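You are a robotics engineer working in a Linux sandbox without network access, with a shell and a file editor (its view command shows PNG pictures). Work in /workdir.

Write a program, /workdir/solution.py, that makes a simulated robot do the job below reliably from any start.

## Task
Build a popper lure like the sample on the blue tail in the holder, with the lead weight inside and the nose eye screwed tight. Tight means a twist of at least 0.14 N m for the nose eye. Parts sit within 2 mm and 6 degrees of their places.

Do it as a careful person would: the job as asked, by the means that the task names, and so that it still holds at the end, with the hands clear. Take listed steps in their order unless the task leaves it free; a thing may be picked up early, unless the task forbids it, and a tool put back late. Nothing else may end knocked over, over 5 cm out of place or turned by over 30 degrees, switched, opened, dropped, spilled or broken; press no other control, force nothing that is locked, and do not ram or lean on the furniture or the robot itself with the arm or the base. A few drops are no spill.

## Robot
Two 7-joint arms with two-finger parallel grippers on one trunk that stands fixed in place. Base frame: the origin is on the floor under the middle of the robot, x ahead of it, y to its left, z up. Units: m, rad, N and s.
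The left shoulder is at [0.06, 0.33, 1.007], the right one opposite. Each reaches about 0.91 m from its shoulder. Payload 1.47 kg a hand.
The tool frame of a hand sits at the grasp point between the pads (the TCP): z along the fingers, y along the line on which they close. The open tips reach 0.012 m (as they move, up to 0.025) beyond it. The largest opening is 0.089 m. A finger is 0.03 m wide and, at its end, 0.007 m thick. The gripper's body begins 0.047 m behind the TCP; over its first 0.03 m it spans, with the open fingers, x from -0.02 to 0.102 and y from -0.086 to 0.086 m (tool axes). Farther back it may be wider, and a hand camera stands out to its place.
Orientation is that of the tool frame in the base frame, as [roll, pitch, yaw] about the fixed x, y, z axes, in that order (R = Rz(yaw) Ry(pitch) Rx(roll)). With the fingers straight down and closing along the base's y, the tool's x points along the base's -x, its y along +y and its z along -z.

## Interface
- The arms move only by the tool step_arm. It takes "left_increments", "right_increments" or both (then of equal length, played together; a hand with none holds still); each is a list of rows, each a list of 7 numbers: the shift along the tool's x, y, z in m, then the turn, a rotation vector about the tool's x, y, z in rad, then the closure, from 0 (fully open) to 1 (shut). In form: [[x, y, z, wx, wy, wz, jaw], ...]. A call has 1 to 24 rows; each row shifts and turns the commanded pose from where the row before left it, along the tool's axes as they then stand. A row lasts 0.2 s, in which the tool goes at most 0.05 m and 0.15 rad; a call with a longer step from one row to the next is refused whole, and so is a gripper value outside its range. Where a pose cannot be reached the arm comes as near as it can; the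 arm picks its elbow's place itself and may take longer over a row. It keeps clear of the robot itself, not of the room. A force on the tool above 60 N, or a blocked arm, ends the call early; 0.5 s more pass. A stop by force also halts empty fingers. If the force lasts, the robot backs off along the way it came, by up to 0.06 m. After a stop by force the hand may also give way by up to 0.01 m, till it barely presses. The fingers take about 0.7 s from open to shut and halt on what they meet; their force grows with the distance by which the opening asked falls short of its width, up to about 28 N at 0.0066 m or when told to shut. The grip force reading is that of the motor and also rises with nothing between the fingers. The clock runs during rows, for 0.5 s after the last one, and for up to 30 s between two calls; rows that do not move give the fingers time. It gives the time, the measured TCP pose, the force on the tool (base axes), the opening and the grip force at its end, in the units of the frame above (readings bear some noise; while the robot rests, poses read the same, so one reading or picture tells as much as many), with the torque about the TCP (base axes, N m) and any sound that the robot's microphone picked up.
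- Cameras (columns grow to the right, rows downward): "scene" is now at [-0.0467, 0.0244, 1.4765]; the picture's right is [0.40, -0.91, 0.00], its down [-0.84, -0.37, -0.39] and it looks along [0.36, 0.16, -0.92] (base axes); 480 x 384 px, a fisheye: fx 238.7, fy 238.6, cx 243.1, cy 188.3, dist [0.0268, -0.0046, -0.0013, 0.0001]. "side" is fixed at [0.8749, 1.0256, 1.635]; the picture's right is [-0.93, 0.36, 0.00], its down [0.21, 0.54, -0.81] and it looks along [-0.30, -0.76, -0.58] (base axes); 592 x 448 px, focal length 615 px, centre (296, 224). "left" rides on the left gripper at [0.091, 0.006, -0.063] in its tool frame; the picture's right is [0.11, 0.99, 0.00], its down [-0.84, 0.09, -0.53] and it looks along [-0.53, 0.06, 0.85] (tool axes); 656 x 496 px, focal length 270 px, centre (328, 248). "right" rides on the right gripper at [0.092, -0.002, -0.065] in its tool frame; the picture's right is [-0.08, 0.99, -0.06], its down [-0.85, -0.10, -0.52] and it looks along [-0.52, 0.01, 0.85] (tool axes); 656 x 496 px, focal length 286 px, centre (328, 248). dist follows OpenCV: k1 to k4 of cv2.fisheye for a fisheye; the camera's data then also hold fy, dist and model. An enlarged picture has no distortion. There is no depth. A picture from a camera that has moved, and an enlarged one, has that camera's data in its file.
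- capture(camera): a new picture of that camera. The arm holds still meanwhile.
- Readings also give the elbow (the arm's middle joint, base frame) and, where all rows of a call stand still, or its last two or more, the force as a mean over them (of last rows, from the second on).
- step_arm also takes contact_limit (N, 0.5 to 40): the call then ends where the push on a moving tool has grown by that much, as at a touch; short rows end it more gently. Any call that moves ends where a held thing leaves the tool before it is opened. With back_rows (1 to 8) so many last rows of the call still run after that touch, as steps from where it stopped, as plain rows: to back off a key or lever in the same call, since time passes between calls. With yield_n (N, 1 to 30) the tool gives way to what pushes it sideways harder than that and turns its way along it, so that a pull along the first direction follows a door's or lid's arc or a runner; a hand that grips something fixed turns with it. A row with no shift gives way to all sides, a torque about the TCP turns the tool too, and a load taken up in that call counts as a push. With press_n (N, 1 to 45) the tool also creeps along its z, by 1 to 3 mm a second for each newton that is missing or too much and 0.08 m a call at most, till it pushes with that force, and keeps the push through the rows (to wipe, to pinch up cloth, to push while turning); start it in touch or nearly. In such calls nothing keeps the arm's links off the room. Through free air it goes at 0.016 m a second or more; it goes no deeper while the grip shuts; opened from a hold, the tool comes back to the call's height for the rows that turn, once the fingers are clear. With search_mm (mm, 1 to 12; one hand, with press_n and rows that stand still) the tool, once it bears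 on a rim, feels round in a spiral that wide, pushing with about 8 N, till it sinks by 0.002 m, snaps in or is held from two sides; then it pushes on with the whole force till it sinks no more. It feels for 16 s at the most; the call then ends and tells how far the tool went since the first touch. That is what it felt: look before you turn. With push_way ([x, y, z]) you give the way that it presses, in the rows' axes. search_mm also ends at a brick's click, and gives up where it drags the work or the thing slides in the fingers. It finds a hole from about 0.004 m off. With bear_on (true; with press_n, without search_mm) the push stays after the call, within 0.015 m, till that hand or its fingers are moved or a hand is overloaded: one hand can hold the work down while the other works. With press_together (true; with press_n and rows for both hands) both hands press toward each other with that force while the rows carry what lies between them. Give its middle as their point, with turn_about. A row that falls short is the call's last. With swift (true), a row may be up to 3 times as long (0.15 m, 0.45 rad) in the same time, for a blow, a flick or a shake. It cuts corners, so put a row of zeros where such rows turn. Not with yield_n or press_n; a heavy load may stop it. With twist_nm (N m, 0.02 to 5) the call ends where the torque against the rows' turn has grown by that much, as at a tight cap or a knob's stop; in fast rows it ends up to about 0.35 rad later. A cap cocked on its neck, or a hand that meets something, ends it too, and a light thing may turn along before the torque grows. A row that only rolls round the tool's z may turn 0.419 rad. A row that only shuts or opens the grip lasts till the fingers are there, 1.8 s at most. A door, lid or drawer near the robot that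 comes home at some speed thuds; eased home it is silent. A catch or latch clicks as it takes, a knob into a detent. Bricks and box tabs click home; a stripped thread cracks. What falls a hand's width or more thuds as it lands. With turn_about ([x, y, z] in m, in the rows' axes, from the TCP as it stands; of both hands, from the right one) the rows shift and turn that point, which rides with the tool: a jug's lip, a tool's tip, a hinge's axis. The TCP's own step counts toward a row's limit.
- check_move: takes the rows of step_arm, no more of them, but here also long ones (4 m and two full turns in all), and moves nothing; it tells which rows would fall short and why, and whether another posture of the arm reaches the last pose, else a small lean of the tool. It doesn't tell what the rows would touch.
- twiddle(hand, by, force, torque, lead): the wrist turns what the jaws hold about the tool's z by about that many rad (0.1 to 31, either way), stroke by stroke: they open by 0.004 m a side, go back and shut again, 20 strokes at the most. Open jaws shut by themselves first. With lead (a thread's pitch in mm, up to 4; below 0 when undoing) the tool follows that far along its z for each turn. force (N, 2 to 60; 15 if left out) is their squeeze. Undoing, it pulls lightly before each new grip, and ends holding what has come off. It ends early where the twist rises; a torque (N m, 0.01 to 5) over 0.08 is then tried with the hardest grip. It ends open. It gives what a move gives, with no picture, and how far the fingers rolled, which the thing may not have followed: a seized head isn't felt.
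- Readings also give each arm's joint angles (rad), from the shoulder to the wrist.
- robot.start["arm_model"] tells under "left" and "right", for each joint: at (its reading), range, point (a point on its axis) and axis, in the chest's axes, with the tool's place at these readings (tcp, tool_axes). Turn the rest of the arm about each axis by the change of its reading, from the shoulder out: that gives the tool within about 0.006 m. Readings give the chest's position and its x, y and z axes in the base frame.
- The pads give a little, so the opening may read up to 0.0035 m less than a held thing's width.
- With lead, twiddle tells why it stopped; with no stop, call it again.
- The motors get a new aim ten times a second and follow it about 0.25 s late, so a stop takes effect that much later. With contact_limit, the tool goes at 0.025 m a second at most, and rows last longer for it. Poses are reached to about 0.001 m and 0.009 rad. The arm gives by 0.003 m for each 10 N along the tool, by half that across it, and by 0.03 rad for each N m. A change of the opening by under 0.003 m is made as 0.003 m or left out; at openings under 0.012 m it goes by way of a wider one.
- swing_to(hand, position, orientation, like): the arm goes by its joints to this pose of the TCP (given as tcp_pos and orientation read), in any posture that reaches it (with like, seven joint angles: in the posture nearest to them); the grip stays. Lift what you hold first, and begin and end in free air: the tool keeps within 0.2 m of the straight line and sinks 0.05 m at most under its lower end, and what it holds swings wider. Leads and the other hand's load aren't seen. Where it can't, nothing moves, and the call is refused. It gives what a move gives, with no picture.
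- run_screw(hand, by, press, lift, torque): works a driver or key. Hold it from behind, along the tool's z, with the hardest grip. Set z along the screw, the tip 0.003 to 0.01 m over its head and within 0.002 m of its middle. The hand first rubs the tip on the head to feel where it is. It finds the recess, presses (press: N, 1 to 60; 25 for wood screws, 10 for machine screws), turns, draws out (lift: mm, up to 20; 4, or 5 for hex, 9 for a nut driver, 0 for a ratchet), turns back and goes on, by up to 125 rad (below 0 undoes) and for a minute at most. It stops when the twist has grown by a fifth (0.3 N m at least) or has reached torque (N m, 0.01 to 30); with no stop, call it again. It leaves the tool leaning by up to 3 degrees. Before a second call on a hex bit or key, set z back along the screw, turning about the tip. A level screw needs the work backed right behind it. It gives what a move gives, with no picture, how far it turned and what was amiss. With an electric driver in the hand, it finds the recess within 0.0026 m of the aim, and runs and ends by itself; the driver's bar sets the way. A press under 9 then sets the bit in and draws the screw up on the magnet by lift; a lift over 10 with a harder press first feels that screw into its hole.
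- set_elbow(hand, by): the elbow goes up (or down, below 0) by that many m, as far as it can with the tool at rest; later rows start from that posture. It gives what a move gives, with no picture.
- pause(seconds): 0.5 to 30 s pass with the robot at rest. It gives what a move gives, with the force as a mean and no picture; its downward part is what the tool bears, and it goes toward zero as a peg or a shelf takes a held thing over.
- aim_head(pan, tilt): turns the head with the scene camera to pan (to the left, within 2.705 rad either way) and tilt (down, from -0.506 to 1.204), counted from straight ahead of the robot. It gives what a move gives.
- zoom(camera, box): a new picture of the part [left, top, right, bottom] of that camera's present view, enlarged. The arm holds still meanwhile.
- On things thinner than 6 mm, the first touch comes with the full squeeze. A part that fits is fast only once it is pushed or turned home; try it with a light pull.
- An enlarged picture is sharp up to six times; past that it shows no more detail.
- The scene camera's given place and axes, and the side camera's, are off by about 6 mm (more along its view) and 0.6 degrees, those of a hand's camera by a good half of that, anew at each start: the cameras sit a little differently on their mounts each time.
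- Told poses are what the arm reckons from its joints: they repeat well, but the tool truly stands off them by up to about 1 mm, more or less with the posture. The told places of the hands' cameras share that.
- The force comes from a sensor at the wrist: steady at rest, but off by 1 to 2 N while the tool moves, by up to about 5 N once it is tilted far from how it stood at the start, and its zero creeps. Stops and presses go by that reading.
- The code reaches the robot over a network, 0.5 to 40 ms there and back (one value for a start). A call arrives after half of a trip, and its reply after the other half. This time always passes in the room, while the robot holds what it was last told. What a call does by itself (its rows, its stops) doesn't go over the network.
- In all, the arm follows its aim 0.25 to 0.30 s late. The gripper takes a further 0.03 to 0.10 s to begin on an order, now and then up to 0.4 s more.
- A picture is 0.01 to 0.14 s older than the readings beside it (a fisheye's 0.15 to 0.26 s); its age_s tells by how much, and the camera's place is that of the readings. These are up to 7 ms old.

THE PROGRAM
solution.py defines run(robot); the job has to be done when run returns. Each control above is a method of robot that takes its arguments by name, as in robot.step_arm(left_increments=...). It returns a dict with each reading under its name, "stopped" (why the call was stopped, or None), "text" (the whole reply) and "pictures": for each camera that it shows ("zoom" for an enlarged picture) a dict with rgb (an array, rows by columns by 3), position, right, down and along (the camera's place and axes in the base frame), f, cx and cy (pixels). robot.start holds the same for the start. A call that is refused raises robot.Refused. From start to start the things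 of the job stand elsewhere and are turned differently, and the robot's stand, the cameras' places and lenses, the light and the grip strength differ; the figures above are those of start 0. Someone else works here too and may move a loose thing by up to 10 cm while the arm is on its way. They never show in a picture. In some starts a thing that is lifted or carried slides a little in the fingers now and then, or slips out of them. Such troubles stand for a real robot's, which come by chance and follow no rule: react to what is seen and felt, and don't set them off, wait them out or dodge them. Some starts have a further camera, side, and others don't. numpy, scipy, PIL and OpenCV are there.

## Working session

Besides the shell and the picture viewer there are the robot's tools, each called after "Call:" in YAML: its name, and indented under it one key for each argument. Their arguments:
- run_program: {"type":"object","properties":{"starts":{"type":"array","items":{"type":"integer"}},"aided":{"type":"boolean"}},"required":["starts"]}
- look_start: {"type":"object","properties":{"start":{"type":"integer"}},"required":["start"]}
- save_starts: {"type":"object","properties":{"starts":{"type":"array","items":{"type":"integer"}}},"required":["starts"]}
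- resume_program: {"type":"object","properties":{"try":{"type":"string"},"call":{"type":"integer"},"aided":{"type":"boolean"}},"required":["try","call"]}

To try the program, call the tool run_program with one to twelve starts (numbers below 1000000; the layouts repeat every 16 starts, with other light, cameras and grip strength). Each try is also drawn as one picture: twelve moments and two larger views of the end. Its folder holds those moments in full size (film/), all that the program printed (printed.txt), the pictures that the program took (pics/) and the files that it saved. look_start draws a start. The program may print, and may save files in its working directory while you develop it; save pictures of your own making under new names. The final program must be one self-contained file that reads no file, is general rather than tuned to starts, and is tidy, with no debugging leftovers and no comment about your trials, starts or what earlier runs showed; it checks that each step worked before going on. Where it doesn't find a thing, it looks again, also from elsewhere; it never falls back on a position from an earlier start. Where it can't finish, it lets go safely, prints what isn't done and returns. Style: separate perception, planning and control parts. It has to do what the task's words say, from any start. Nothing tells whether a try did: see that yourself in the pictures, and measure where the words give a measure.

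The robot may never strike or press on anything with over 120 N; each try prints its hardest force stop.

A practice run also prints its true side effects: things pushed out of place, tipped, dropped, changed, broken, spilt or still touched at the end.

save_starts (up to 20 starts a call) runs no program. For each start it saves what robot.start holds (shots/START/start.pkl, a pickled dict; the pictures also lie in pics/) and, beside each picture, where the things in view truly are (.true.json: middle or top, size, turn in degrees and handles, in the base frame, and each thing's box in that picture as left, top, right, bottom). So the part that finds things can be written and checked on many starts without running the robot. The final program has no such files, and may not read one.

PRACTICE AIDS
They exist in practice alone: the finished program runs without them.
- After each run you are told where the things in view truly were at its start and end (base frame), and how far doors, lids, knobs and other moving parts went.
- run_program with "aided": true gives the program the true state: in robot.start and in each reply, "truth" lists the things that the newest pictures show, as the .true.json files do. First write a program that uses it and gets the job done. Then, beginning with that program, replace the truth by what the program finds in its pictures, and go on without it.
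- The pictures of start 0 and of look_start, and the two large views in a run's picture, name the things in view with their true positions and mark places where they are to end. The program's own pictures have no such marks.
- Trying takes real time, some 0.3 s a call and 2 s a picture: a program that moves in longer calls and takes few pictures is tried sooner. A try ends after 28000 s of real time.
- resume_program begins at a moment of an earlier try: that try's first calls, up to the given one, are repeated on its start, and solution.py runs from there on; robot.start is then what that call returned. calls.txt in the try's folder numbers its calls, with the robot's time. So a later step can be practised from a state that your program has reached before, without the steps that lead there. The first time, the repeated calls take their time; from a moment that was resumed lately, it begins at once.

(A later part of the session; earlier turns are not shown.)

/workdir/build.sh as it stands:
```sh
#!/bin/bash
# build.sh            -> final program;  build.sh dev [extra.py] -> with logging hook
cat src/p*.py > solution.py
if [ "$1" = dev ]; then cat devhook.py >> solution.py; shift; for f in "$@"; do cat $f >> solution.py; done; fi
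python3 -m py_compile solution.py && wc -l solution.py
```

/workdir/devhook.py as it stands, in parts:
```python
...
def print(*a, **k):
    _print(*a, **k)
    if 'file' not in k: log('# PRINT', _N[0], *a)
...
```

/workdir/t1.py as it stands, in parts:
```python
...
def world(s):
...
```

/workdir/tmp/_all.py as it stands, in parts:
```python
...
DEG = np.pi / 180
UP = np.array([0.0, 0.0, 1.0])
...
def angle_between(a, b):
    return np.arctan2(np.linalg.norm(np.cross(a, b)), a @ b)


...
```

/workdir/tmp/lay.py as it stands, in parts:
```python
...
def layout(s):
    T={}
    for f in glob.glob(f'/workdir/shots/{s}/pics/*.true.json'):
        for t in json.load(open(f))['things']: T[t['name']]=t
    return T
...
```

```bash
cd /workdir && cat src/p7*; cat devhook.py
```

```text
class Job:
    """The steps of the job. One hand works at a time while the other rests."""

    ATTEMPTS = 9
    HOVER = 55 * MM
    NUDGES = np.array([[0, 0, 0], [0, 0, 0], *circle(1.5, 0, 6)]) * MM
    STROKE = 90 * DEG
    MOST_STROKES = 50
    DRAG = 1.0 * DEG        # by which screwing turns the parts under the nose eye
    SNUG = 0.08             # N m
    TIGHT = 0.21            # N m; what is asked, and a margin for the sensor

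    def __init__(self, robot):
        link = Link(robot)
        self.hands = [Hand(link, side) for side in ("right", "left")]
        self.bench = None
        self.load = None
        self.surveys = 0
        self.to_do = list(PARTS)

    @property
    def hand(self):
        return self.hands[0]

    @property
    def planner(self):
        return Planner(self.bench, [hand.arm for hand in self.hands])

    def build(self):
        for hand in reversed(self.hands):
            hand.swing(rest_pose(hand.arm))
            hand.cross(rest_pose(hand.arm))
        self.bench = Bench(self.find_tail())
        self.calibrate()
        self.change_hands()
        self.calibrate()
        while self.to_do:
            self.mount(self.to_do[0])
            self.to_do.pop(0)

    def mount(self, part):
        for _ in range(self.ATTEMPTS):
            try:
                if part not in self.bench.threaded:
                    self.fetch(part)
                return self.screw_on() if part is NOSE else self.align(part)
            except Setback as setback:
                print(f"Setback with the {part.name}: {setback}.")
                self.let_go()
                self.bench.loose.clear()
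        raise Setback(f"the {part.name} could not be mounted")

    def withdraw(self):
        if self.bench:
            self.let_go()
        self.hand.cross(rest_pose(self.hand.arm))

    # Getting about

    def change_hands(self):
        self.withdraw()
        self.hands.reverse()

    def use(self, arm):
        """Puts an arm to work."""
        if arm is not self.hand.arm:
            self.change_hands()
            self.bench.note_tip(self.hand.wire_tip)

    def rise(self):
        high, over, _ = self.planner.approach(self.hand.arm, self.hand.aim)
        self.hand.go(over)
        self.hand.move(high)

    def travel(self, tool, opening):
        """Goes up, across and down to a pose."""
        self.rise()
        high, over, _ = self.planner.approach(self.hand.arm, tool)
        self.hand.cross(high)
        self.hand.opening = opening
        self.hand.go(over, tool)

    def let_go(self):
        """Puts back what the hand carries, and takes the hand up clear of all things."""
        if self.load and self.hand.holds(self.load.part):
            self.load.goal, self.load.to_wire = self.load.source, False
            with suppress(Setback):
                self.travel(self.planner.stand_off(self.load), 0)
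                self.put_down()
        self.load = None
        if self.hand.opening == 0:
            self.hand.set_opening(max(self.hand.width + 12 * MM, NOSE.opening))
        self.rise()

    # Looking

    def find_tail(self):
        for tool in first_viewpoints(self.hand.arm):
            self.hand.cross(tool)
            for guess in tail_guesses(self.hand.look()):
                tail = confirm_tail(self.hand.look_at(guess.p, 0.1), guess)
                if tail:
                    return tail
        raise Setback("the blue tail was not found")

    def sight_wire(self, tool):
        with suppress(Setback):     # any place near this one will do
            self.travel(tool, FULL_OPENING)
        tail = self.bench.tail
        return sight_wire(self.hand.look_at(tail.p, 0.085), self.hand.look_at(self.bench.tip, 0.05), tail)

    def calibrate(self):
        """Looks at the wire from several sides, to learn the camera's mount and the holder's pose."""
        sightings = list(islice(filter(None, map(self.sight_wire, self.planner.wire_viewpoints())), 5))
        if len(sightings) < 3:
            raise Setback("the wire was not seen well enough")
        tail = self.bench.tail
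        self.hand.mount, self.hand.wire_tip = solve_mount(sightings, tail)
        self.bench.tail = tail.spun(wrap(holder_yaw(sightings) - tail.yaw, np.pi))
        self.bench.note_tip(self.hand.wire_tip)

    def survey(self):
        """Looks over the table, from place after place, till all loose parts are found."""
        bench, tools = self.bench, list(self.planner.table_viewpoints())
        for _ in tools:
            self.travel(tools[self.surveys % len(tools)], FULL_OPENING)
            self.surveys += 1
            view = self.hand.look()
            bench.note_sample(find_sample(view, bench.tail))
            tiles = [self.hand.look_at(bench.on_table(view.camera.p) + [ahead, aside, 0], 0.25)
                     for ahead, aside in product((-0.02, 0.17), (-0.135, 0.135))]
            for least_match in (SURE_MATCH, GOOD_MATCH):
                for part in bench.missing():
                    self.search(part, [tile.without(bench.clouds()) for tile in tiles], least_match)
            if not bench.missing():
                return

    def search(self, part, tiles, least_match):
        """Has a close look at each likely place of a part."""
        match, pose = 0, None
        for guess in (guess for tilt in part.tilts for guess in part_guesses(tiles, part, tilt, self.bench.table)):
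            view = self.hand.look_at(guess(part.middle), 0.1).without(self.bench.clouds())
            match, pose = best([(match, pose), identify(view, part, guess(part.middle), self.bench.table)])
            if match > SURE_MATCH:
                break
        if match > least_match:
            self.bench.note_loose(part, pose)

    def inspect(self, part):
        """The pose of a part that should be on the wire."""
        place = self.bench.place(part)
        for tool in islice(self.planner.side_viewpoints(), 3):
            self.travel(tool, FULL_OPENING)
            view = self.hand.look_at(place(part.middle) + 5 * MM * UP, 0.04 + part.width)
            match, pose = find_threaded(view, part, place)
            if match > FAIR_MATCH:
                return pose
        self.bench.threaded.remove(part)
        raise Setback("it is not to be seen")

    def check_load(self):
        """Sees how the part sits in the fingers, and where the wire's tip is beside it."""
        self.check_grip()
        hand, load = self.hand, self.load
        expected = hand.pose * load.grip.inverse()
        view = hand.look_at(expected(load.part.middle), 0.035 + load.part.width)
        match, pose = find_held(view, load.part, expected, hand.pose.R[:, 1])
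        if match > FAIR_MATCH:
            load.grip = pose.inverse() * hand.pose
        support, tip = find_tip(hand.look_at(self.bench.tip, 0.03), self.bench.tip)
        return tip if support > 0.6 else self.bench.tip

    # Handling

    def fetch(self, part):
        """Brings a part onto the wire, by way of a better spot on the table if need be."""
        if part not in self.bench.loose:
            self.survey()
        if part not in self.bench.loose:
            return self.bench.threaded.append(part)     # the wire is the last place left to look at
        for _ in range(4):
            transfer = self.planner.transfer(part)
            if transfer is None:
                self.push(part)
                break
            self.use(transfer.arm)
            if self.hover(transfer):
                self.pick(transfer)
                self.carry()
                if transfer.to_wire:
                    return self.thread()
                self.put_down()
        raise Setback("no grip on it leads to the wire")

    def push(self, part):
        """Slides a part away from what hems it in, if there is room for that."""
        plan = self.planner.push(part)
        if plan:
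            arm, start, end = plan
            self.use(arm)
            self.travel(start.shifted(self.HOVER * UP), 0)
            if self.hand.lower(start, force=4) < 2.5 * MM:
                self.hand.move(end, speed=0.025, contact_limit=4)
            self.rise()

    def hover(self, transfer):
        """Goes over a part and finds it anew. Returns whether it lies as the plan has it."""
        part = transfer.part
        expected = self.bench.resting(part, transfer.source)
        self.travel((expected * transfer.grip).shifted(self.HOVER * UP), part.opening)
        view = self.hand.look_at(expected(part.middle), 0.04 + part.width)
        match, transfer.source = find_resting(view, part, expected, 8 * MM)
        if match < FAIR_MATCH:
            raise Setback("it is no longer where it was")
        self.bench.loose[part] = transfer.source
        return abs(wrap(transfer.source.yaw - expected.yaw)) < 12 * DEG

    def pick(self, transfer):
        hand, part = self.hand, transfer.part
        grasp = transfer.source * transfer.grip
        hand.go(grasp.shifted(self.HOVER * UP))
        if hand.lower(grasp, force=4) > 2.5 * MM:
            raise Setback("the fingers met something on their way down")
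        hand.set_opening(0)
        if not hand.holds(part):
            raise Setback("the fingers did not get hold of it")
        transfer.grip = transfer.source.inverse() * hand.pose
        self.load = transfer
        del self.bench.loose[part]

    def carry(self):
        path = self.planner.carry(self.load)
        stopped = self.hand.move(*path[1:], speed=0.08, spin=0.5)
        self.check_grip()
        self.hand.check_arrival(path[-1], stopped)

    def check_grip(self):
        if not self.hand.holds(self.load.part):
            raise Setback("it slipped out of the fingers")

    def put_down(self):
        part = self.load.part
        pose = self.bench.resting(part, self.load.goal)
        self.hand.lower(pose * self.load.grip, force=4)
        self.release()
        self.bench.note_loose(part, pose)

    def release(self):
        self.hand.set_opening(self.load.part.opening)
        self.load = None

    def thread(self):
        """Lowers the held part over the wire. Where it meets the tip, it looks again and tries beside that."""
        hand, load, part = self.hand, self.load, self.load.part
        depth = min(WIRE_LENGTH - part.let_go, 16 * MM)
        for nudge in self.NUDGES:
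            entry = Pose(self.check_load() + nudge, load.goal.R) * load.grip
            beside = self.planner.stand_off(load)
            hand.go(beside, entry.shifted(12 * MM * UP), speed=0.08)
            if hand.lower(entry.shifted(-depth * UP), force=3, speed=0.012) < 2.2 * MM or not hand.holds(part):
                break
            hand.go(entry.shifted(18 * MM * UP), beside, speed=0.08)
        else:
            raise Setback("it would not go over the wire")
        if hand.holds(part) and part is not NOSE:
            hand.lower(entry.shifted((part.let_go - WIRE_LENGTH) * UP), force=8)
        self.release()
        self.bench.threaded.append(part)

    def reach_to_turn(self, part, pose, angle, flat=False):
        """Goes over a part on the wire. Returns the tool's pose from which it can turn it by an angle."""
        stroke = self.planner.stroke(part, pose, angle, flat)
        if stroke is None:
            raise Setback("neither arm can turn it")
        arm, tool = stroke
        seen = self.bench.tip
        self.use(arm)
        tool = tool.shifted(self.bench.tip - seen)
        self.travel(tool.shifted(self.HOVER * UP), part.opening)
        return tool

    def align(self, part):
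        """Sees that a part sits in its place, and turns it to face as on the sample."""
        for slack in (2, 2, 2.5, 3, 4):
            pose, place = self.inspect(part), self.bench.place(part)
            angle = wrap(place.yaw + self.DRAG - pose.yaw, part.period) if part.period else 0
            excess = pose.p[2] - place.p[2]
            if abs(angle) < slack * DEG and excess < 3 * MM:
                return
            angle = np.clip(angle, -self.STROKE, self.STROKE)
            tool = self.reach_to_turn(part, pose, angle)
            self.hand.lower(tool, force=4)
            self.hand.set_opening(0)
            self.hand.go(tool.shifted(2 * MM * UP))
            self.hand.turn(angle, self.bench.tip)
            self.hand.lower(self.hand.aim.at_height(tool.p[2] - excess), force=4)
            self.hand.set_opening(part.opening)
        raise Setback("it does not stay in its place")

    def screw_on(self):
        """Screws the nose eye down till it is tight, and sees that it sits on the head."""
        twist = 0
        for _ in range(self.ATTEMPTS):
            pose = self.inspect(NOSE)
            if twist < self.TIGHT:
                twist = self.run_down(pose) if twist < self.SNUG else self.tighten(pose)
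            elif pose.p[2] < self.bench.place(NOSE).p[2] + 2 * MM:
                return
            else:
                raise Setback("it is tight but not down on the head")
        raise Setback("it does not come tight")

    def run_down(self, pose):
        """Turns the nose eye by quarter turns till it resists. Returns the twist that it took."""
        excess, yaw = pose.p[2] - self.bench.place(NOSE).p[2], pose.yaw
        start = self.reach_to_turn(NOSE, pose, -self.STROKE)
        hand, axis = self.hand, self.bench.tip
        about = start.inverse()(axis)
        for count in range(self.MOST_STROKES):
            sunk = start.shifted(-min(count * THREAD_PITCH / 4, excess) * UP)
            lead = (start.yaw - yaw + 8 * DEG) % self.STROKE - 8 * DEG
            first, last = (sunk.turned(-angle * UP, axis) for angle in (lead, self.STROKE))
            if count:
                hand.go(hand.aim.shifted(5 * MM * UP), first.shifted(5 * MM * UP), first, about=about)
            else:
                hand.go(first.shifted(30 * MM * UP), about=about)
                hand.lower(first, force=4)
            width = self.grip_ring()
            if hand.move(last, about=about, spin=0.5, twist_nm=2 * self.SNUG):
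                hand.turn(-4 * DEG, axis)      # a stop takes the strain off
            slid, twist = hand.width < width - 3 * MM, self.release_ring()
            if slid or twist > self.SNUG:
                return max(twist, self.SNUG)
            yaw = hand.pose.yaw
        raise Setback("it turns without end")

    def tighten(self, pose):
        """Turns the nose eye bit by bit, with the pads flat on its ring. Returns the twist that it took."""
        start = self.reach_to_turn(NOSE, pose, -self.STROKE / 3, flat=True)
        hand, axis = self.hand, self.bench.tip
        hand.lower(start, force=4)
        idle = hand.twist(axis)
        self.grip_ring()
        for _ in range(8):
            if hand.twist(axis) - idle < 1.2 * self.TIGHT:
                hand.turn(-self.STROKE / 24, axis)
        return self.release_ring()

    def grip_ring(self):
        self.hand.set_opening(0)
        if self.hand.width < RING_THICKNESS / 3:
            raise Setback("the fingers missed its ring")
        return self.hand.width

    def release_ring(self):
        """Eases back, lest the lure spring, and opens. Returns the twist that this takes off the tool."""
        hand, axis = self.hand, self.bench.tip
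        strained = hand.twist(axis)
        hand.turn(3 * DEG, axis)
        hand.set_opening(NOSE.opening)
        return strained - hand.twist(axis)


def run(robot):
    job = Job(robot)
    for step in (job.build, job.withdraw):
        try:
            step()
        except Setback as setback:
            print(f"Stopped: {setback}.")
    if job.to_do:
        print("Not mounted:", ", ".join(part.name for part in job.to_do))
    else:
        print("The lure is built and its nose eye is tight.")


# ---- dev ----
import pickle, time, traceback
np.set_printoptions(precision=2, suppress=True, linewidth=220)
_LOG = open('log.txt', 'a')
_N = [0]
def log(*a):
    print(*a, file=_LOG, flush=True)
_call = Link.call
def _logged(self, control, **kw):
    _N[0] += 1
    try:
        r = _call(self, control, **kw)
    except Setback as e:
        log(_N[0], 'REFUSED', e); raise
    if control in ('zoom', 'capture'):
        log(_N[0], control, kw); return r
    side = kw.get('hand') or ('left' if 'left_increments' in kw else 'right' if 'right_increments' in kw else None)
    if side is None:
        log(_N[0], control, 'F', r['left_contact_force'], r['right_contact_force']); return r
    rows = kw.get(side + '_increments')
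    d = '' if rows is None else '%d rows %s' % (len(rows), np.round(np.sum(rows, 0)[:6] * 1e3, 1))
    log(_N[0], 't%.1f' % r['time'], control[:5], side[0], d, {k: v for k, v in kw.items() if not isinstance(v, (list, str))} or '',
        '-> p', np.round(np.array(r[side + '_tcp_pos']) * 1e3, 1), 'F', r[side + '_contact_force'], 'T', r[side + '_ft_torque'],
        'w%.1f' % (r[side + '_gripper_width'] * 1e3), 'g', r[side + '_grasp_force'], (r['stopped'] or '')[:90],
        {k: v for k, v in r.items() if k not in _KEYS and 'joints allow' not in k and 'stopped in' not in k} or '')
    j = np.array(r[side + '_joint angles'])
    log('   J', j, 'E', np.round(np.array(r[side + '_elbow']) * 1e3), ('like %s off %.2f' % (np.array(kw['like']), np.abs(j - kw['like']).max())) if 'like' in kw else '')
    return r
_KEYS = set(['stopped', 'text', 'time', 'chest position', 'chest axes', 'head pan, tilt', 'pictures', 'truth'] + [s + '_' + k for s in ('left', 'right') for k in ('tcp_pos', 'orientation', 'contact_force', 'ft_torque', 'gripper_width', 'grasp_force', 'joint angles', 'elbow', 'mean force')])
Link.call = _logged
_as_view = Hand.as_view
def _kept(self, picture):
    v = _as_view(self, picture); v.n = _N[0]
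    pic = dict(picture); pic['rgb'] = cv2.imencode('.png', pic['rgb'])[1]
    with open('views.pkl', 'ab') as f:
        pickle.dump((_N[0], self.side, pic, self.mount.__dict__, self.pose.__dict__, self.width), f)
    return v
Hand.as_view = _kept

def _fmt(x):
    if isinstance(x, Pose): return 'P(%s yaw%.1f tilt%.1f)' % (np.round(x.p * 1e3, 1), x.yaw / DEG, angle_between(x.axis, UP) / DEG)
    if isinstance(x, Part): return x.name
    if isinstance(x, View): return 'v%s' % getattr(x, 'n', '')
    if isinstance(x, Kinematics): return 'LR'[int(x.outward < 0)]
    if isinstance(x, Transfer): return 'T(%s %s -> %s wire=%s)' % (_fmt(x.arm), _fmt(x.source * x.grip), _fmt(x.goal * x.grip), x.to_wire)
    if isinstance(x, (list, tuple)): return '[' + ', '.join(map(_fmt, x[:4])) + ']'
    if isinstance(x, np.ndarray): return str(np.round(x * 1e3, 1))
    if isinstance(x, (float, np.floating)): return '%.3f' % x
    return '' if isinstance(x, (Job, Planner, Hand)) else str(x)
def _traced(f, name, args=True):
    def g(*a, **k):
        t = time.process_time(); r = f(*a, **k)
        log('#', _N[0], name, *(map(_fmt, a) if args else ()), '=>', _fmt(r), '%.1fs' % (time.process_time() - t))
        if a and isinstance(a[0], View):
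            with open('fits.pkl', 'ab') as h: pickle.dump((name, [_plain(x) for x in a]), h)
        return r
    return g
def _plain(x):
    return ('view', x.n) if isinstance(x, View) else ('pose', x.__dict__) if isinstance(x, Pose) else ('part', PARTS.index(x)) if isinstance(x, Part) else ('', x)
for _n in 'confirm_tail sight_wire find_sample identify find_resting find_held find_tip find_threaded'.split():
    globals()[_n] = _traced(globals()[_n], _n)
for _n in 'solve_mount holder_yaw'.split():
    globals()[_n] = _traced(globals()[_n], _n, False)
Planner.transfer = _traced(Planner.transfer, 'transfer'); Job.release_ring = _traced(Job.release_ring, 'STROKE', False); Hand.lower = _traced(Hand.lower, 'lower', False)
_print = print
def print(*a, **k):
    _print(*a, **k)
    if 'file' not in k: log('# PRINT', _N[0], *a)
_JOBS, _init = [], Job.__init__
def _noted(self, robot):
    _init(self, robot); _JOBS.append(self)
Job.__init__ = _noted
_run = run
def run(robot):
    t = time.time()
    try: _run(robot)
    except Exception:
        log(traceback.format_exc()); print('EXCEPTION', traceback.format_exc()[-600:])
    try:
        job = _JOBS[-1]
        if job.bench: job.travel(next(job.planner.side_viewpoints()), FULL_OPENING); job.hand.look()
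    except Exception: log(traceback.format_exc())
    robot.aim_head(pan=0.0, tilt=0.75)
    log('# real time %.0f s' % (time.time() - t))
```

```bash
cd /workdir && ./build.sh dev && OMP_NUM_THREADS=1 timeout 550 python3 mock.py 0 1 2 3 4 5 6 7 8 9 10 11 12 13 14 15 2>&1 | tail -40; ./build.sh dev
```

```text
1719 solution.py
The lure is built and its nose eye is tight.
1 387 calls 632 s; cpu 8 (-0.44, 41) (0.149, 59, 'left') [0.0, 1.0]
The lure is built and its nose eye is tight.
2 431 calls 699 s; cpu 10 (-0.44, 39) (0.081, 169, 'left') [1.0, -179.0]
The lure is built and its nose eye is tight.
3 405 calls 644 s; cpu 8 (-0.44, 39) (0.161, 163, 'left') [0.0, 1.0]
The lure is built and its nose eye is tight.
4 387 calls 639 s; cpu 10 (-0.464, 179) (0.064, 367, 'left') [1.0, 0.0]
The lure is built and its nose eye is tight.
5 410 calls 659 s; cpu 10 (-0.44, 39) (0.14, 214, 'left') [1.0, 0.0]
The lure is built and its nose eye is tight.
6 426 calls 694 s; cpu 8 (-0.44, 40) (0.126, 63, 'left') [1.0, 1.0]
The lure is built and its nose eye is tight.
7 382 calls 614 s; cpu 9 (-0.44, 41) (0.111, 206, 'left') [1.0, -180.0]
The lure is built and its nose eye is tight.
8 437 calls 704 s; cpu 10 (-0.44, 39) (0.061, 235, 'left') [1.0, -179.0]
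Setback with the hook collar: no grip on it leads to the wire.
Setback with the hook collar: no grip on it leads to the wire.
Setback with the hook collar: no grip on it leads to the wire.
Setback with the hook collar: no grip on it leads to the wire.
Setback with the hook collar: no grip on it leads to the wire.
Setback with the hook collar: no grip on it leads to the wire.
Setback with the hook collar: no grip on it leads to the wire.
Setback with the hook collar: no grip on it leads to the wire.
Setback with the hook collar: no grip on it leads to the wire.
Stopped: the hook collar could not be mounted.
Not mounted: hook collar, red head, nose eye
9 226 calls 196 s; cpu 10 (-0.44, 41) (0.099, 137, 'left') [-101.0, 2.0]
The lure is built and its nose eye is tight.
10 432 calls 713 s; cpu 22 (-0.446, 92) (0.126, 63, 'left') [1.0, -179.0]
The lure is built and its nose eye is tight.
11 434 calls 700 s; cpu 11 (-0.44, 40) (0.131, 237, 'right') [1.0, -179.0]
The lure is built and its nose eye is tight.
12 444 calls 723 s; cpu 9 (-0.44, 39) (0.092, 251, 'right') [1.0, -179.0]
The lure is built and its nose eye is tight.
13 427 calls 711 s; cpu 12 (-0.44, 40) (0.126, 63, 'left') [1.0, 1.0]
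The lure is built and its nose eye is tight.
14 427 calls 683 s; cpu 9 (-0.44, 39) (0.104, 146, 'left') [1.0, -179.0]
The lure is built and its nose eye is tight.
15 416 calls 661 s; cpu 8 (-0.44, 40) (0.122, 395, 'left') [1.0, -179.0]
1719 solution.py
```

```bash
cd /workdir && cat mock.py; cat t1.py
```

```text
from t1 import *
import t1,dv
G=dv.__dict__
class Fake:
    class Refused(Exception):pass
    def __init__(s,n):
        s.start=pickle.load(open(f'shots/{n}/start.pkl','rb'));s.r=dict(s.start);s.b,_=world(n);s.P=dict(s.b.loose);s.held=None;s.t=0;s.n=0;s.turn=0
        s.pose={h:Pose(s.r[h+'_tcp_pos'],Rotation.from_euler('xyz',s.r[h+'_orientation']).as_matrix()) for h in('left','right')}
        s.K={h:Kinematics(s.start['arm_model'][h],Pose(s.r['chest position'],np.array(s.r['chest axes']).T)) for h in s.pose};s.out=(0,0);s.near=(9,0)
    def body(s,h):
        tool,pts,ax=s.K[h].forward(np.array(s.r[h+'_joint angles']))
        c=np.r_[np.linspace(pts[3],pts[4],6),np.linspace(pts[4],tool([0,0,-.247]),2),np.linspace(tool([0,0,-.247]),tool([0,0,-.07]),4),tool([[0,.04,-.03],[0,-.04,-.03],[.07,0,-.08]])]
        return c,pts[3,1]-.11*abs(ax[3,1])
    def joints(s,h,j):
        assert j is not None,'IK'
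        s.r[h+'_joint angles']=j;(a,y),(b,_)=s.body('right'),s.body('left')
        if s.n>3:s.out=min(s.out,(round(float(y),3),s.n));s.near=min(s.near,(round(float(np.linalg.norm(a[:,None]-b,axis=2).min()-.12),3),s.n,h))
    def reply(s,**k):
        s.n+=1
        for h,p in s.pose.items(): s.r[h+'_tcp_pos']=p.p;s.r[h+'_orientation']=Rotation.from_matrix(p.R).as_euler('xyz');s.r[h+'_ft_torque']=[0,0,max(0,s.turn/DEG-2200)*.004*bool(s.held)]
        return {**s.r,'stopped':None,'text':'',**k}
    def set(s,h,p):
        s.pose[h]=p
        if s.held:
            q=p*s.held[1]
            if s.held[0] is NOSE and stands(q) and q.p[2]<s.b.tip[2]: s.turn-=wrap(q.yaw-s.P[NOSE].yaw);q=q.at_height(s.b.tip[2]-.0045-min(s.turn/6.28*.0007,.004))
            s.P[s.held[0]]=q
    def swing_to(s,hand,position,orientation,like): s.t+=3;[s.joints(hand,j) for j in np.linspace(s.r[hand+'_joint angles'],like,8)];s.set(hand,Pose(position,Rotation.from_euler('xyz',orientation).as_matrix()));return s.reply()
    def pause(s,seconds):s.t+=seconds;return s.reply()
    def step_arm(s,**k):
        h='left' if 'left_increments' in k else 'right';rows=k[h+'_increments'];assert 0<len(rows)<=24;s.t+=.5;f=3 if k.get('swift') else 1
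        for r in rows:
            assert np.linalg.norm(r[:3])<=.05*f and np.linalg.norm(r[3:6])<=.15*f,r
            s.t+=.2;s.set(h,s.pose[h]*Pose(r[:3],rotation(r[3:6])));w=.089*(1-r[6]);s.joints(h,s.K[h].follow(s.pose[h],s.r[h+'_joint angles']))
            if r[6]==1 and not s.held:
                p=min(s.P,key=lambda p:np.linalg.norm(s.P[p](p.grip*UP)-s.pose[h]([0,0,.016])));s.held=p,s.pose[h].inverse()*s.P[p];s.t+=1
            if r[6]<1 and s.held:
                p=s.held[0];s.held=None;s.t+=1
                if np.linalg.norm((s.P[p].p-s.b.tip)[:2])<.005 and p is not NOSE:s.P[p]=s.P[p].at_height(s.b.place(p).p[2])
            s.r[h+'_gripper_width']=s.held[0].width if s.held else w
            if 'twist_nm' in k and s.turn/DEG>2240:return s.reply(stopped='twist')
        return s.reply()
    def capture(s,camera):return s.reply(pictures=s.start['pictures'])
    def zoom(s,camera,box):return s.reply(pictures={'zoom':s.start['pictures'][camera]})
for n in map(int,sys.argv[1:] or ST):
    F=Fake(n)
    G.update(tail_guesses=lambda v:[F.b.tail],confirm_tail=lambda v,g:Pose(g.p),sight_wire=lambda *a:1,solve_mount=lambda *a:(Pose(),F.b.tip),holder_yaw=lambda s:F.b.tail.yaw,find_sample=lambda *a:F.b.sample,
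      part_guesses=lambda v,p,*a:[F.P[p]],find_tip=lambda v,t:(1,t),**{k:(lambda v,p,*a:(1,F.P[p])) for k in('identify','find_resting','find_held','find_threaded')})
    t=time.time();run(F);print(n,F.n,'calls %.0f s; cpu %.0f'%(F.t,time.time()-t),F.out,F.near,[round(float(wrap(F.P[p].yaw-F.b.tail.yaw)/DEG),1) for p in(COLLAR,HEAD)])
from dv import *
sys.path.insert(0,'tmp');from lay import layout
NAMES = {WEIGHT: 'lead weight', BODY: 'white lure body', COLLAR: 'silver hook collar', HEAD: 'red lure head', NOSE: 'nose eye'}
ST=[0,1,2,3,4,5,22,7,8,57,26,11,12,13,14,31]
def world(s):
    T=layout(s);d=pickle.load(open(f'shots/{s}/start.pkl','rb'))
    table=T['lead weight']['foot_top_z'][0]
    t=T.get('blue lure tail',dict(centre=[.733,.02],yaw=-90))
    b=Bench(Pose([*t['centre'][:2],table+TAIL_HEIGHT]).spun(t['yaw']*DEG))
    b.sample=Pose(b.tail([-.03,.09,SAMPLE_HEIGHT-TAIL_HEIGHT]),tilted(t['yaw']*DEG+np.pi/2,np.pi/2))
    for p in PARTS:
        e=T[NAMES[p]];b.loose[p]=p.resting(tilted(e['yaw']*DEG,e['tilt']*DEG),b.on_table(np.array(e['centre'])))
        if p is COLLAR:b.loose[p]=b.loose[p]*Pose([-.005,0,0])
    b.bare_spots=[q(p.middle) for p,q in b.loose.items()]
    chest=Pose(d["chest position"], np.array(d["chest axes"]).T)
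    arms=[Kinematics(d['arm_model'][x],chest) for x in('left','right')]

    return b,Planner(b,arms)
def desc(arm,tool):
    az=heading(tool.R[:,1])+np.pi/2;return '%4d/%3d'%(wrap(az-arm.bearing(tool.p))/DEG,round(np.arctan2(tool.R[2,0],-tool.R[2,2])/DEG))
def use(P,a):P.arms.sort(key=lambda x:x is not a)
if __name__=='__main__':
  for s in (map(int,sys.argv[1:]) if sys.argv[1:] else ST):
    b,P=world(s);row='%2d cal%d tab%d'%(s%16,len(list(P.wire_viewpoints())),len(list(P.table_viewpoints())))
    for p in PARTS:
        t0=time.time()
        while True:
            t=P.transfer(p)
            if t is None: row+=' | NONE';break
            use(P,t.arm);cl=np.concatenate(b.clouds(but=p))
            row+=' | %s%s%s>%s r%2d'%('' if t.to_wire else 'RELAY','LR'[int(t.arm.outward<0)],desc(t.arm,t.source*t.grip),desc(t.arm,t.goal*t.grip),gap(t.source*t.grip,gripper_boxes(p.width+.012),cl)/MM)
            if t.to_wire:break
            b.loose[p]=t.goal
        del b.loose[p];b.threaded.append(p);row+=' %.0fs'%(time.time()-t0)
    row+=' side%s'%desc(P.arms[0],next(P.side_viewpoints()))
    k=P.stroke(NOSE,b.place(NOSE),-np.pi/2,False);row+=' str %s'%(k and 'LR'[int(k[0].outward<0)]+desc(*k))
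    row+=' flat '+''.join((lambda k:'LR'[int(k[0].outward<0)]+str(round((b.tail.yaw-azimuth_of(k[1]))/DEG+a)%180//10) if k else '-')(P.stroke(NOSE,b.place(NOSE).spun(a*DEG),-np.pi/6,True)) for a in range(0,180,10))
    print(row.replace('  ',' ').replace('/ ','/'),flush=True)
```

```bash
cd /workdir && cat > tmp/q9.py <<'E'
from t1 import *
for s in (9,25,41,57):
    try:
        b,P=world(s)
    except Exception as e:
        print(s,'err',e);continue
    T=layout(s)
    print(s,'tail',np.round(b.tail.p*1e3), 'blue lure tail' in T, round(b.tail.yaw/DEG))
    for p,q in b.loose.items(): print('  ',p.name,np.round(q.p*1e3),round(q.yaw/DEG),round(angle_between(q.axis,UP)/DEG))
E
PYTHONPATH=$PYTHONPATH:. OMP_NUM_THREADS=1 timeout 200 python3 tmp/q9.py; OMP_NUM_THREADS=1 timeout 300 python3 t1.py 9 25 41 57
```

```text
9 tail [733.  20. 863.] False -90
   lead weight [710. 236. 790.] 3 0
   white body [619.  34. 790.] -94 0
   hook collar [710.  48. 790.] 169 0
   red head [642. 260. 790.] -88 0
   nose eye [636. 331. 798.] 111 100
25 tail [733.  20. 863.] False -90
   lead weight [710. 237. 790.] 3 0
   white body [619.  34. 790.] -94 0
   hook collar [710.  48. 790.] 169 0
   red head [642. 260. 790.] -88 0
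   nose eye [637. 331. 798.] 111 100
41 tail [733.  20. 863.] False -90
   lead weight [710. 237. 790.] 3 0
   white body [619.  34. 790.] -94 0
   hook collar [710.  48. 790.] 169 0
   red head [642. 260. 790.] -88 0
   nose eye [637. 331. 798.] 111 100
57 tail [714. 135. 863.] True -86
   lead weight [710. 236. 790.] 3 0
   white body [619.  34. 790.] -94 0
   hook collar [710.  48. 790.] 169 0
   red head [642. 260. 790.] -88 0
   nose eye [636. 331. 798.] 111 100
 9 cal7 tab4 | L 86/38> 24/38 r12 2s | L -21/25> -5/25 r44 1s | NONE 0s | L -21/25> -5/25 r39 1s | L 19/0> 71/100 r179 2s side 28/72 str L 44/36 flat R1R2R3R4L0L0L0L0L0L0L0L0L0R0R0R0R0R0
 9 cal7 tab4 | L 86/38> 24/38 r12 2s | L -21/25> -5/25 r44 1s | NONE 0s | L -21/25> -5/25 r39 1s | L 19/0> 71/100 r179 2s side 28/72 str L 44/36 flat R1R2R3R4L0L0L0L0L0L0L0L0L0R0R0R0R0R0
 9 cal7 tab4 | L 86/38> 24/38 r12 2s | L -21/25> -5/25 r44 1s | NONE 0s | L -21/25> -5/25 r39 1s | L 19/0> 71/100 r179 2s side 28/72 str L 44/36 flat R1R2R3R4L0L0L0L0L0L0L0L0L0R0R0R0R0R0
 9 cal7 tab4 | L -33/38> -24/38 r 3 2s | L -21/25>  5/25 r43 1s | L 57/50> 35/50 r 9 0s | L -21/25>  5/25 r39 1s | L 19/0> 82/100 r82 3s side 43/72 str L 40/36 flat R2R3L0L0L0L0L0L0L0L0L0L0L0L0L0R0R0R1
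```

```bash
cd /workdir && ./build.sh dev
```

```text
1719 solution.py
```

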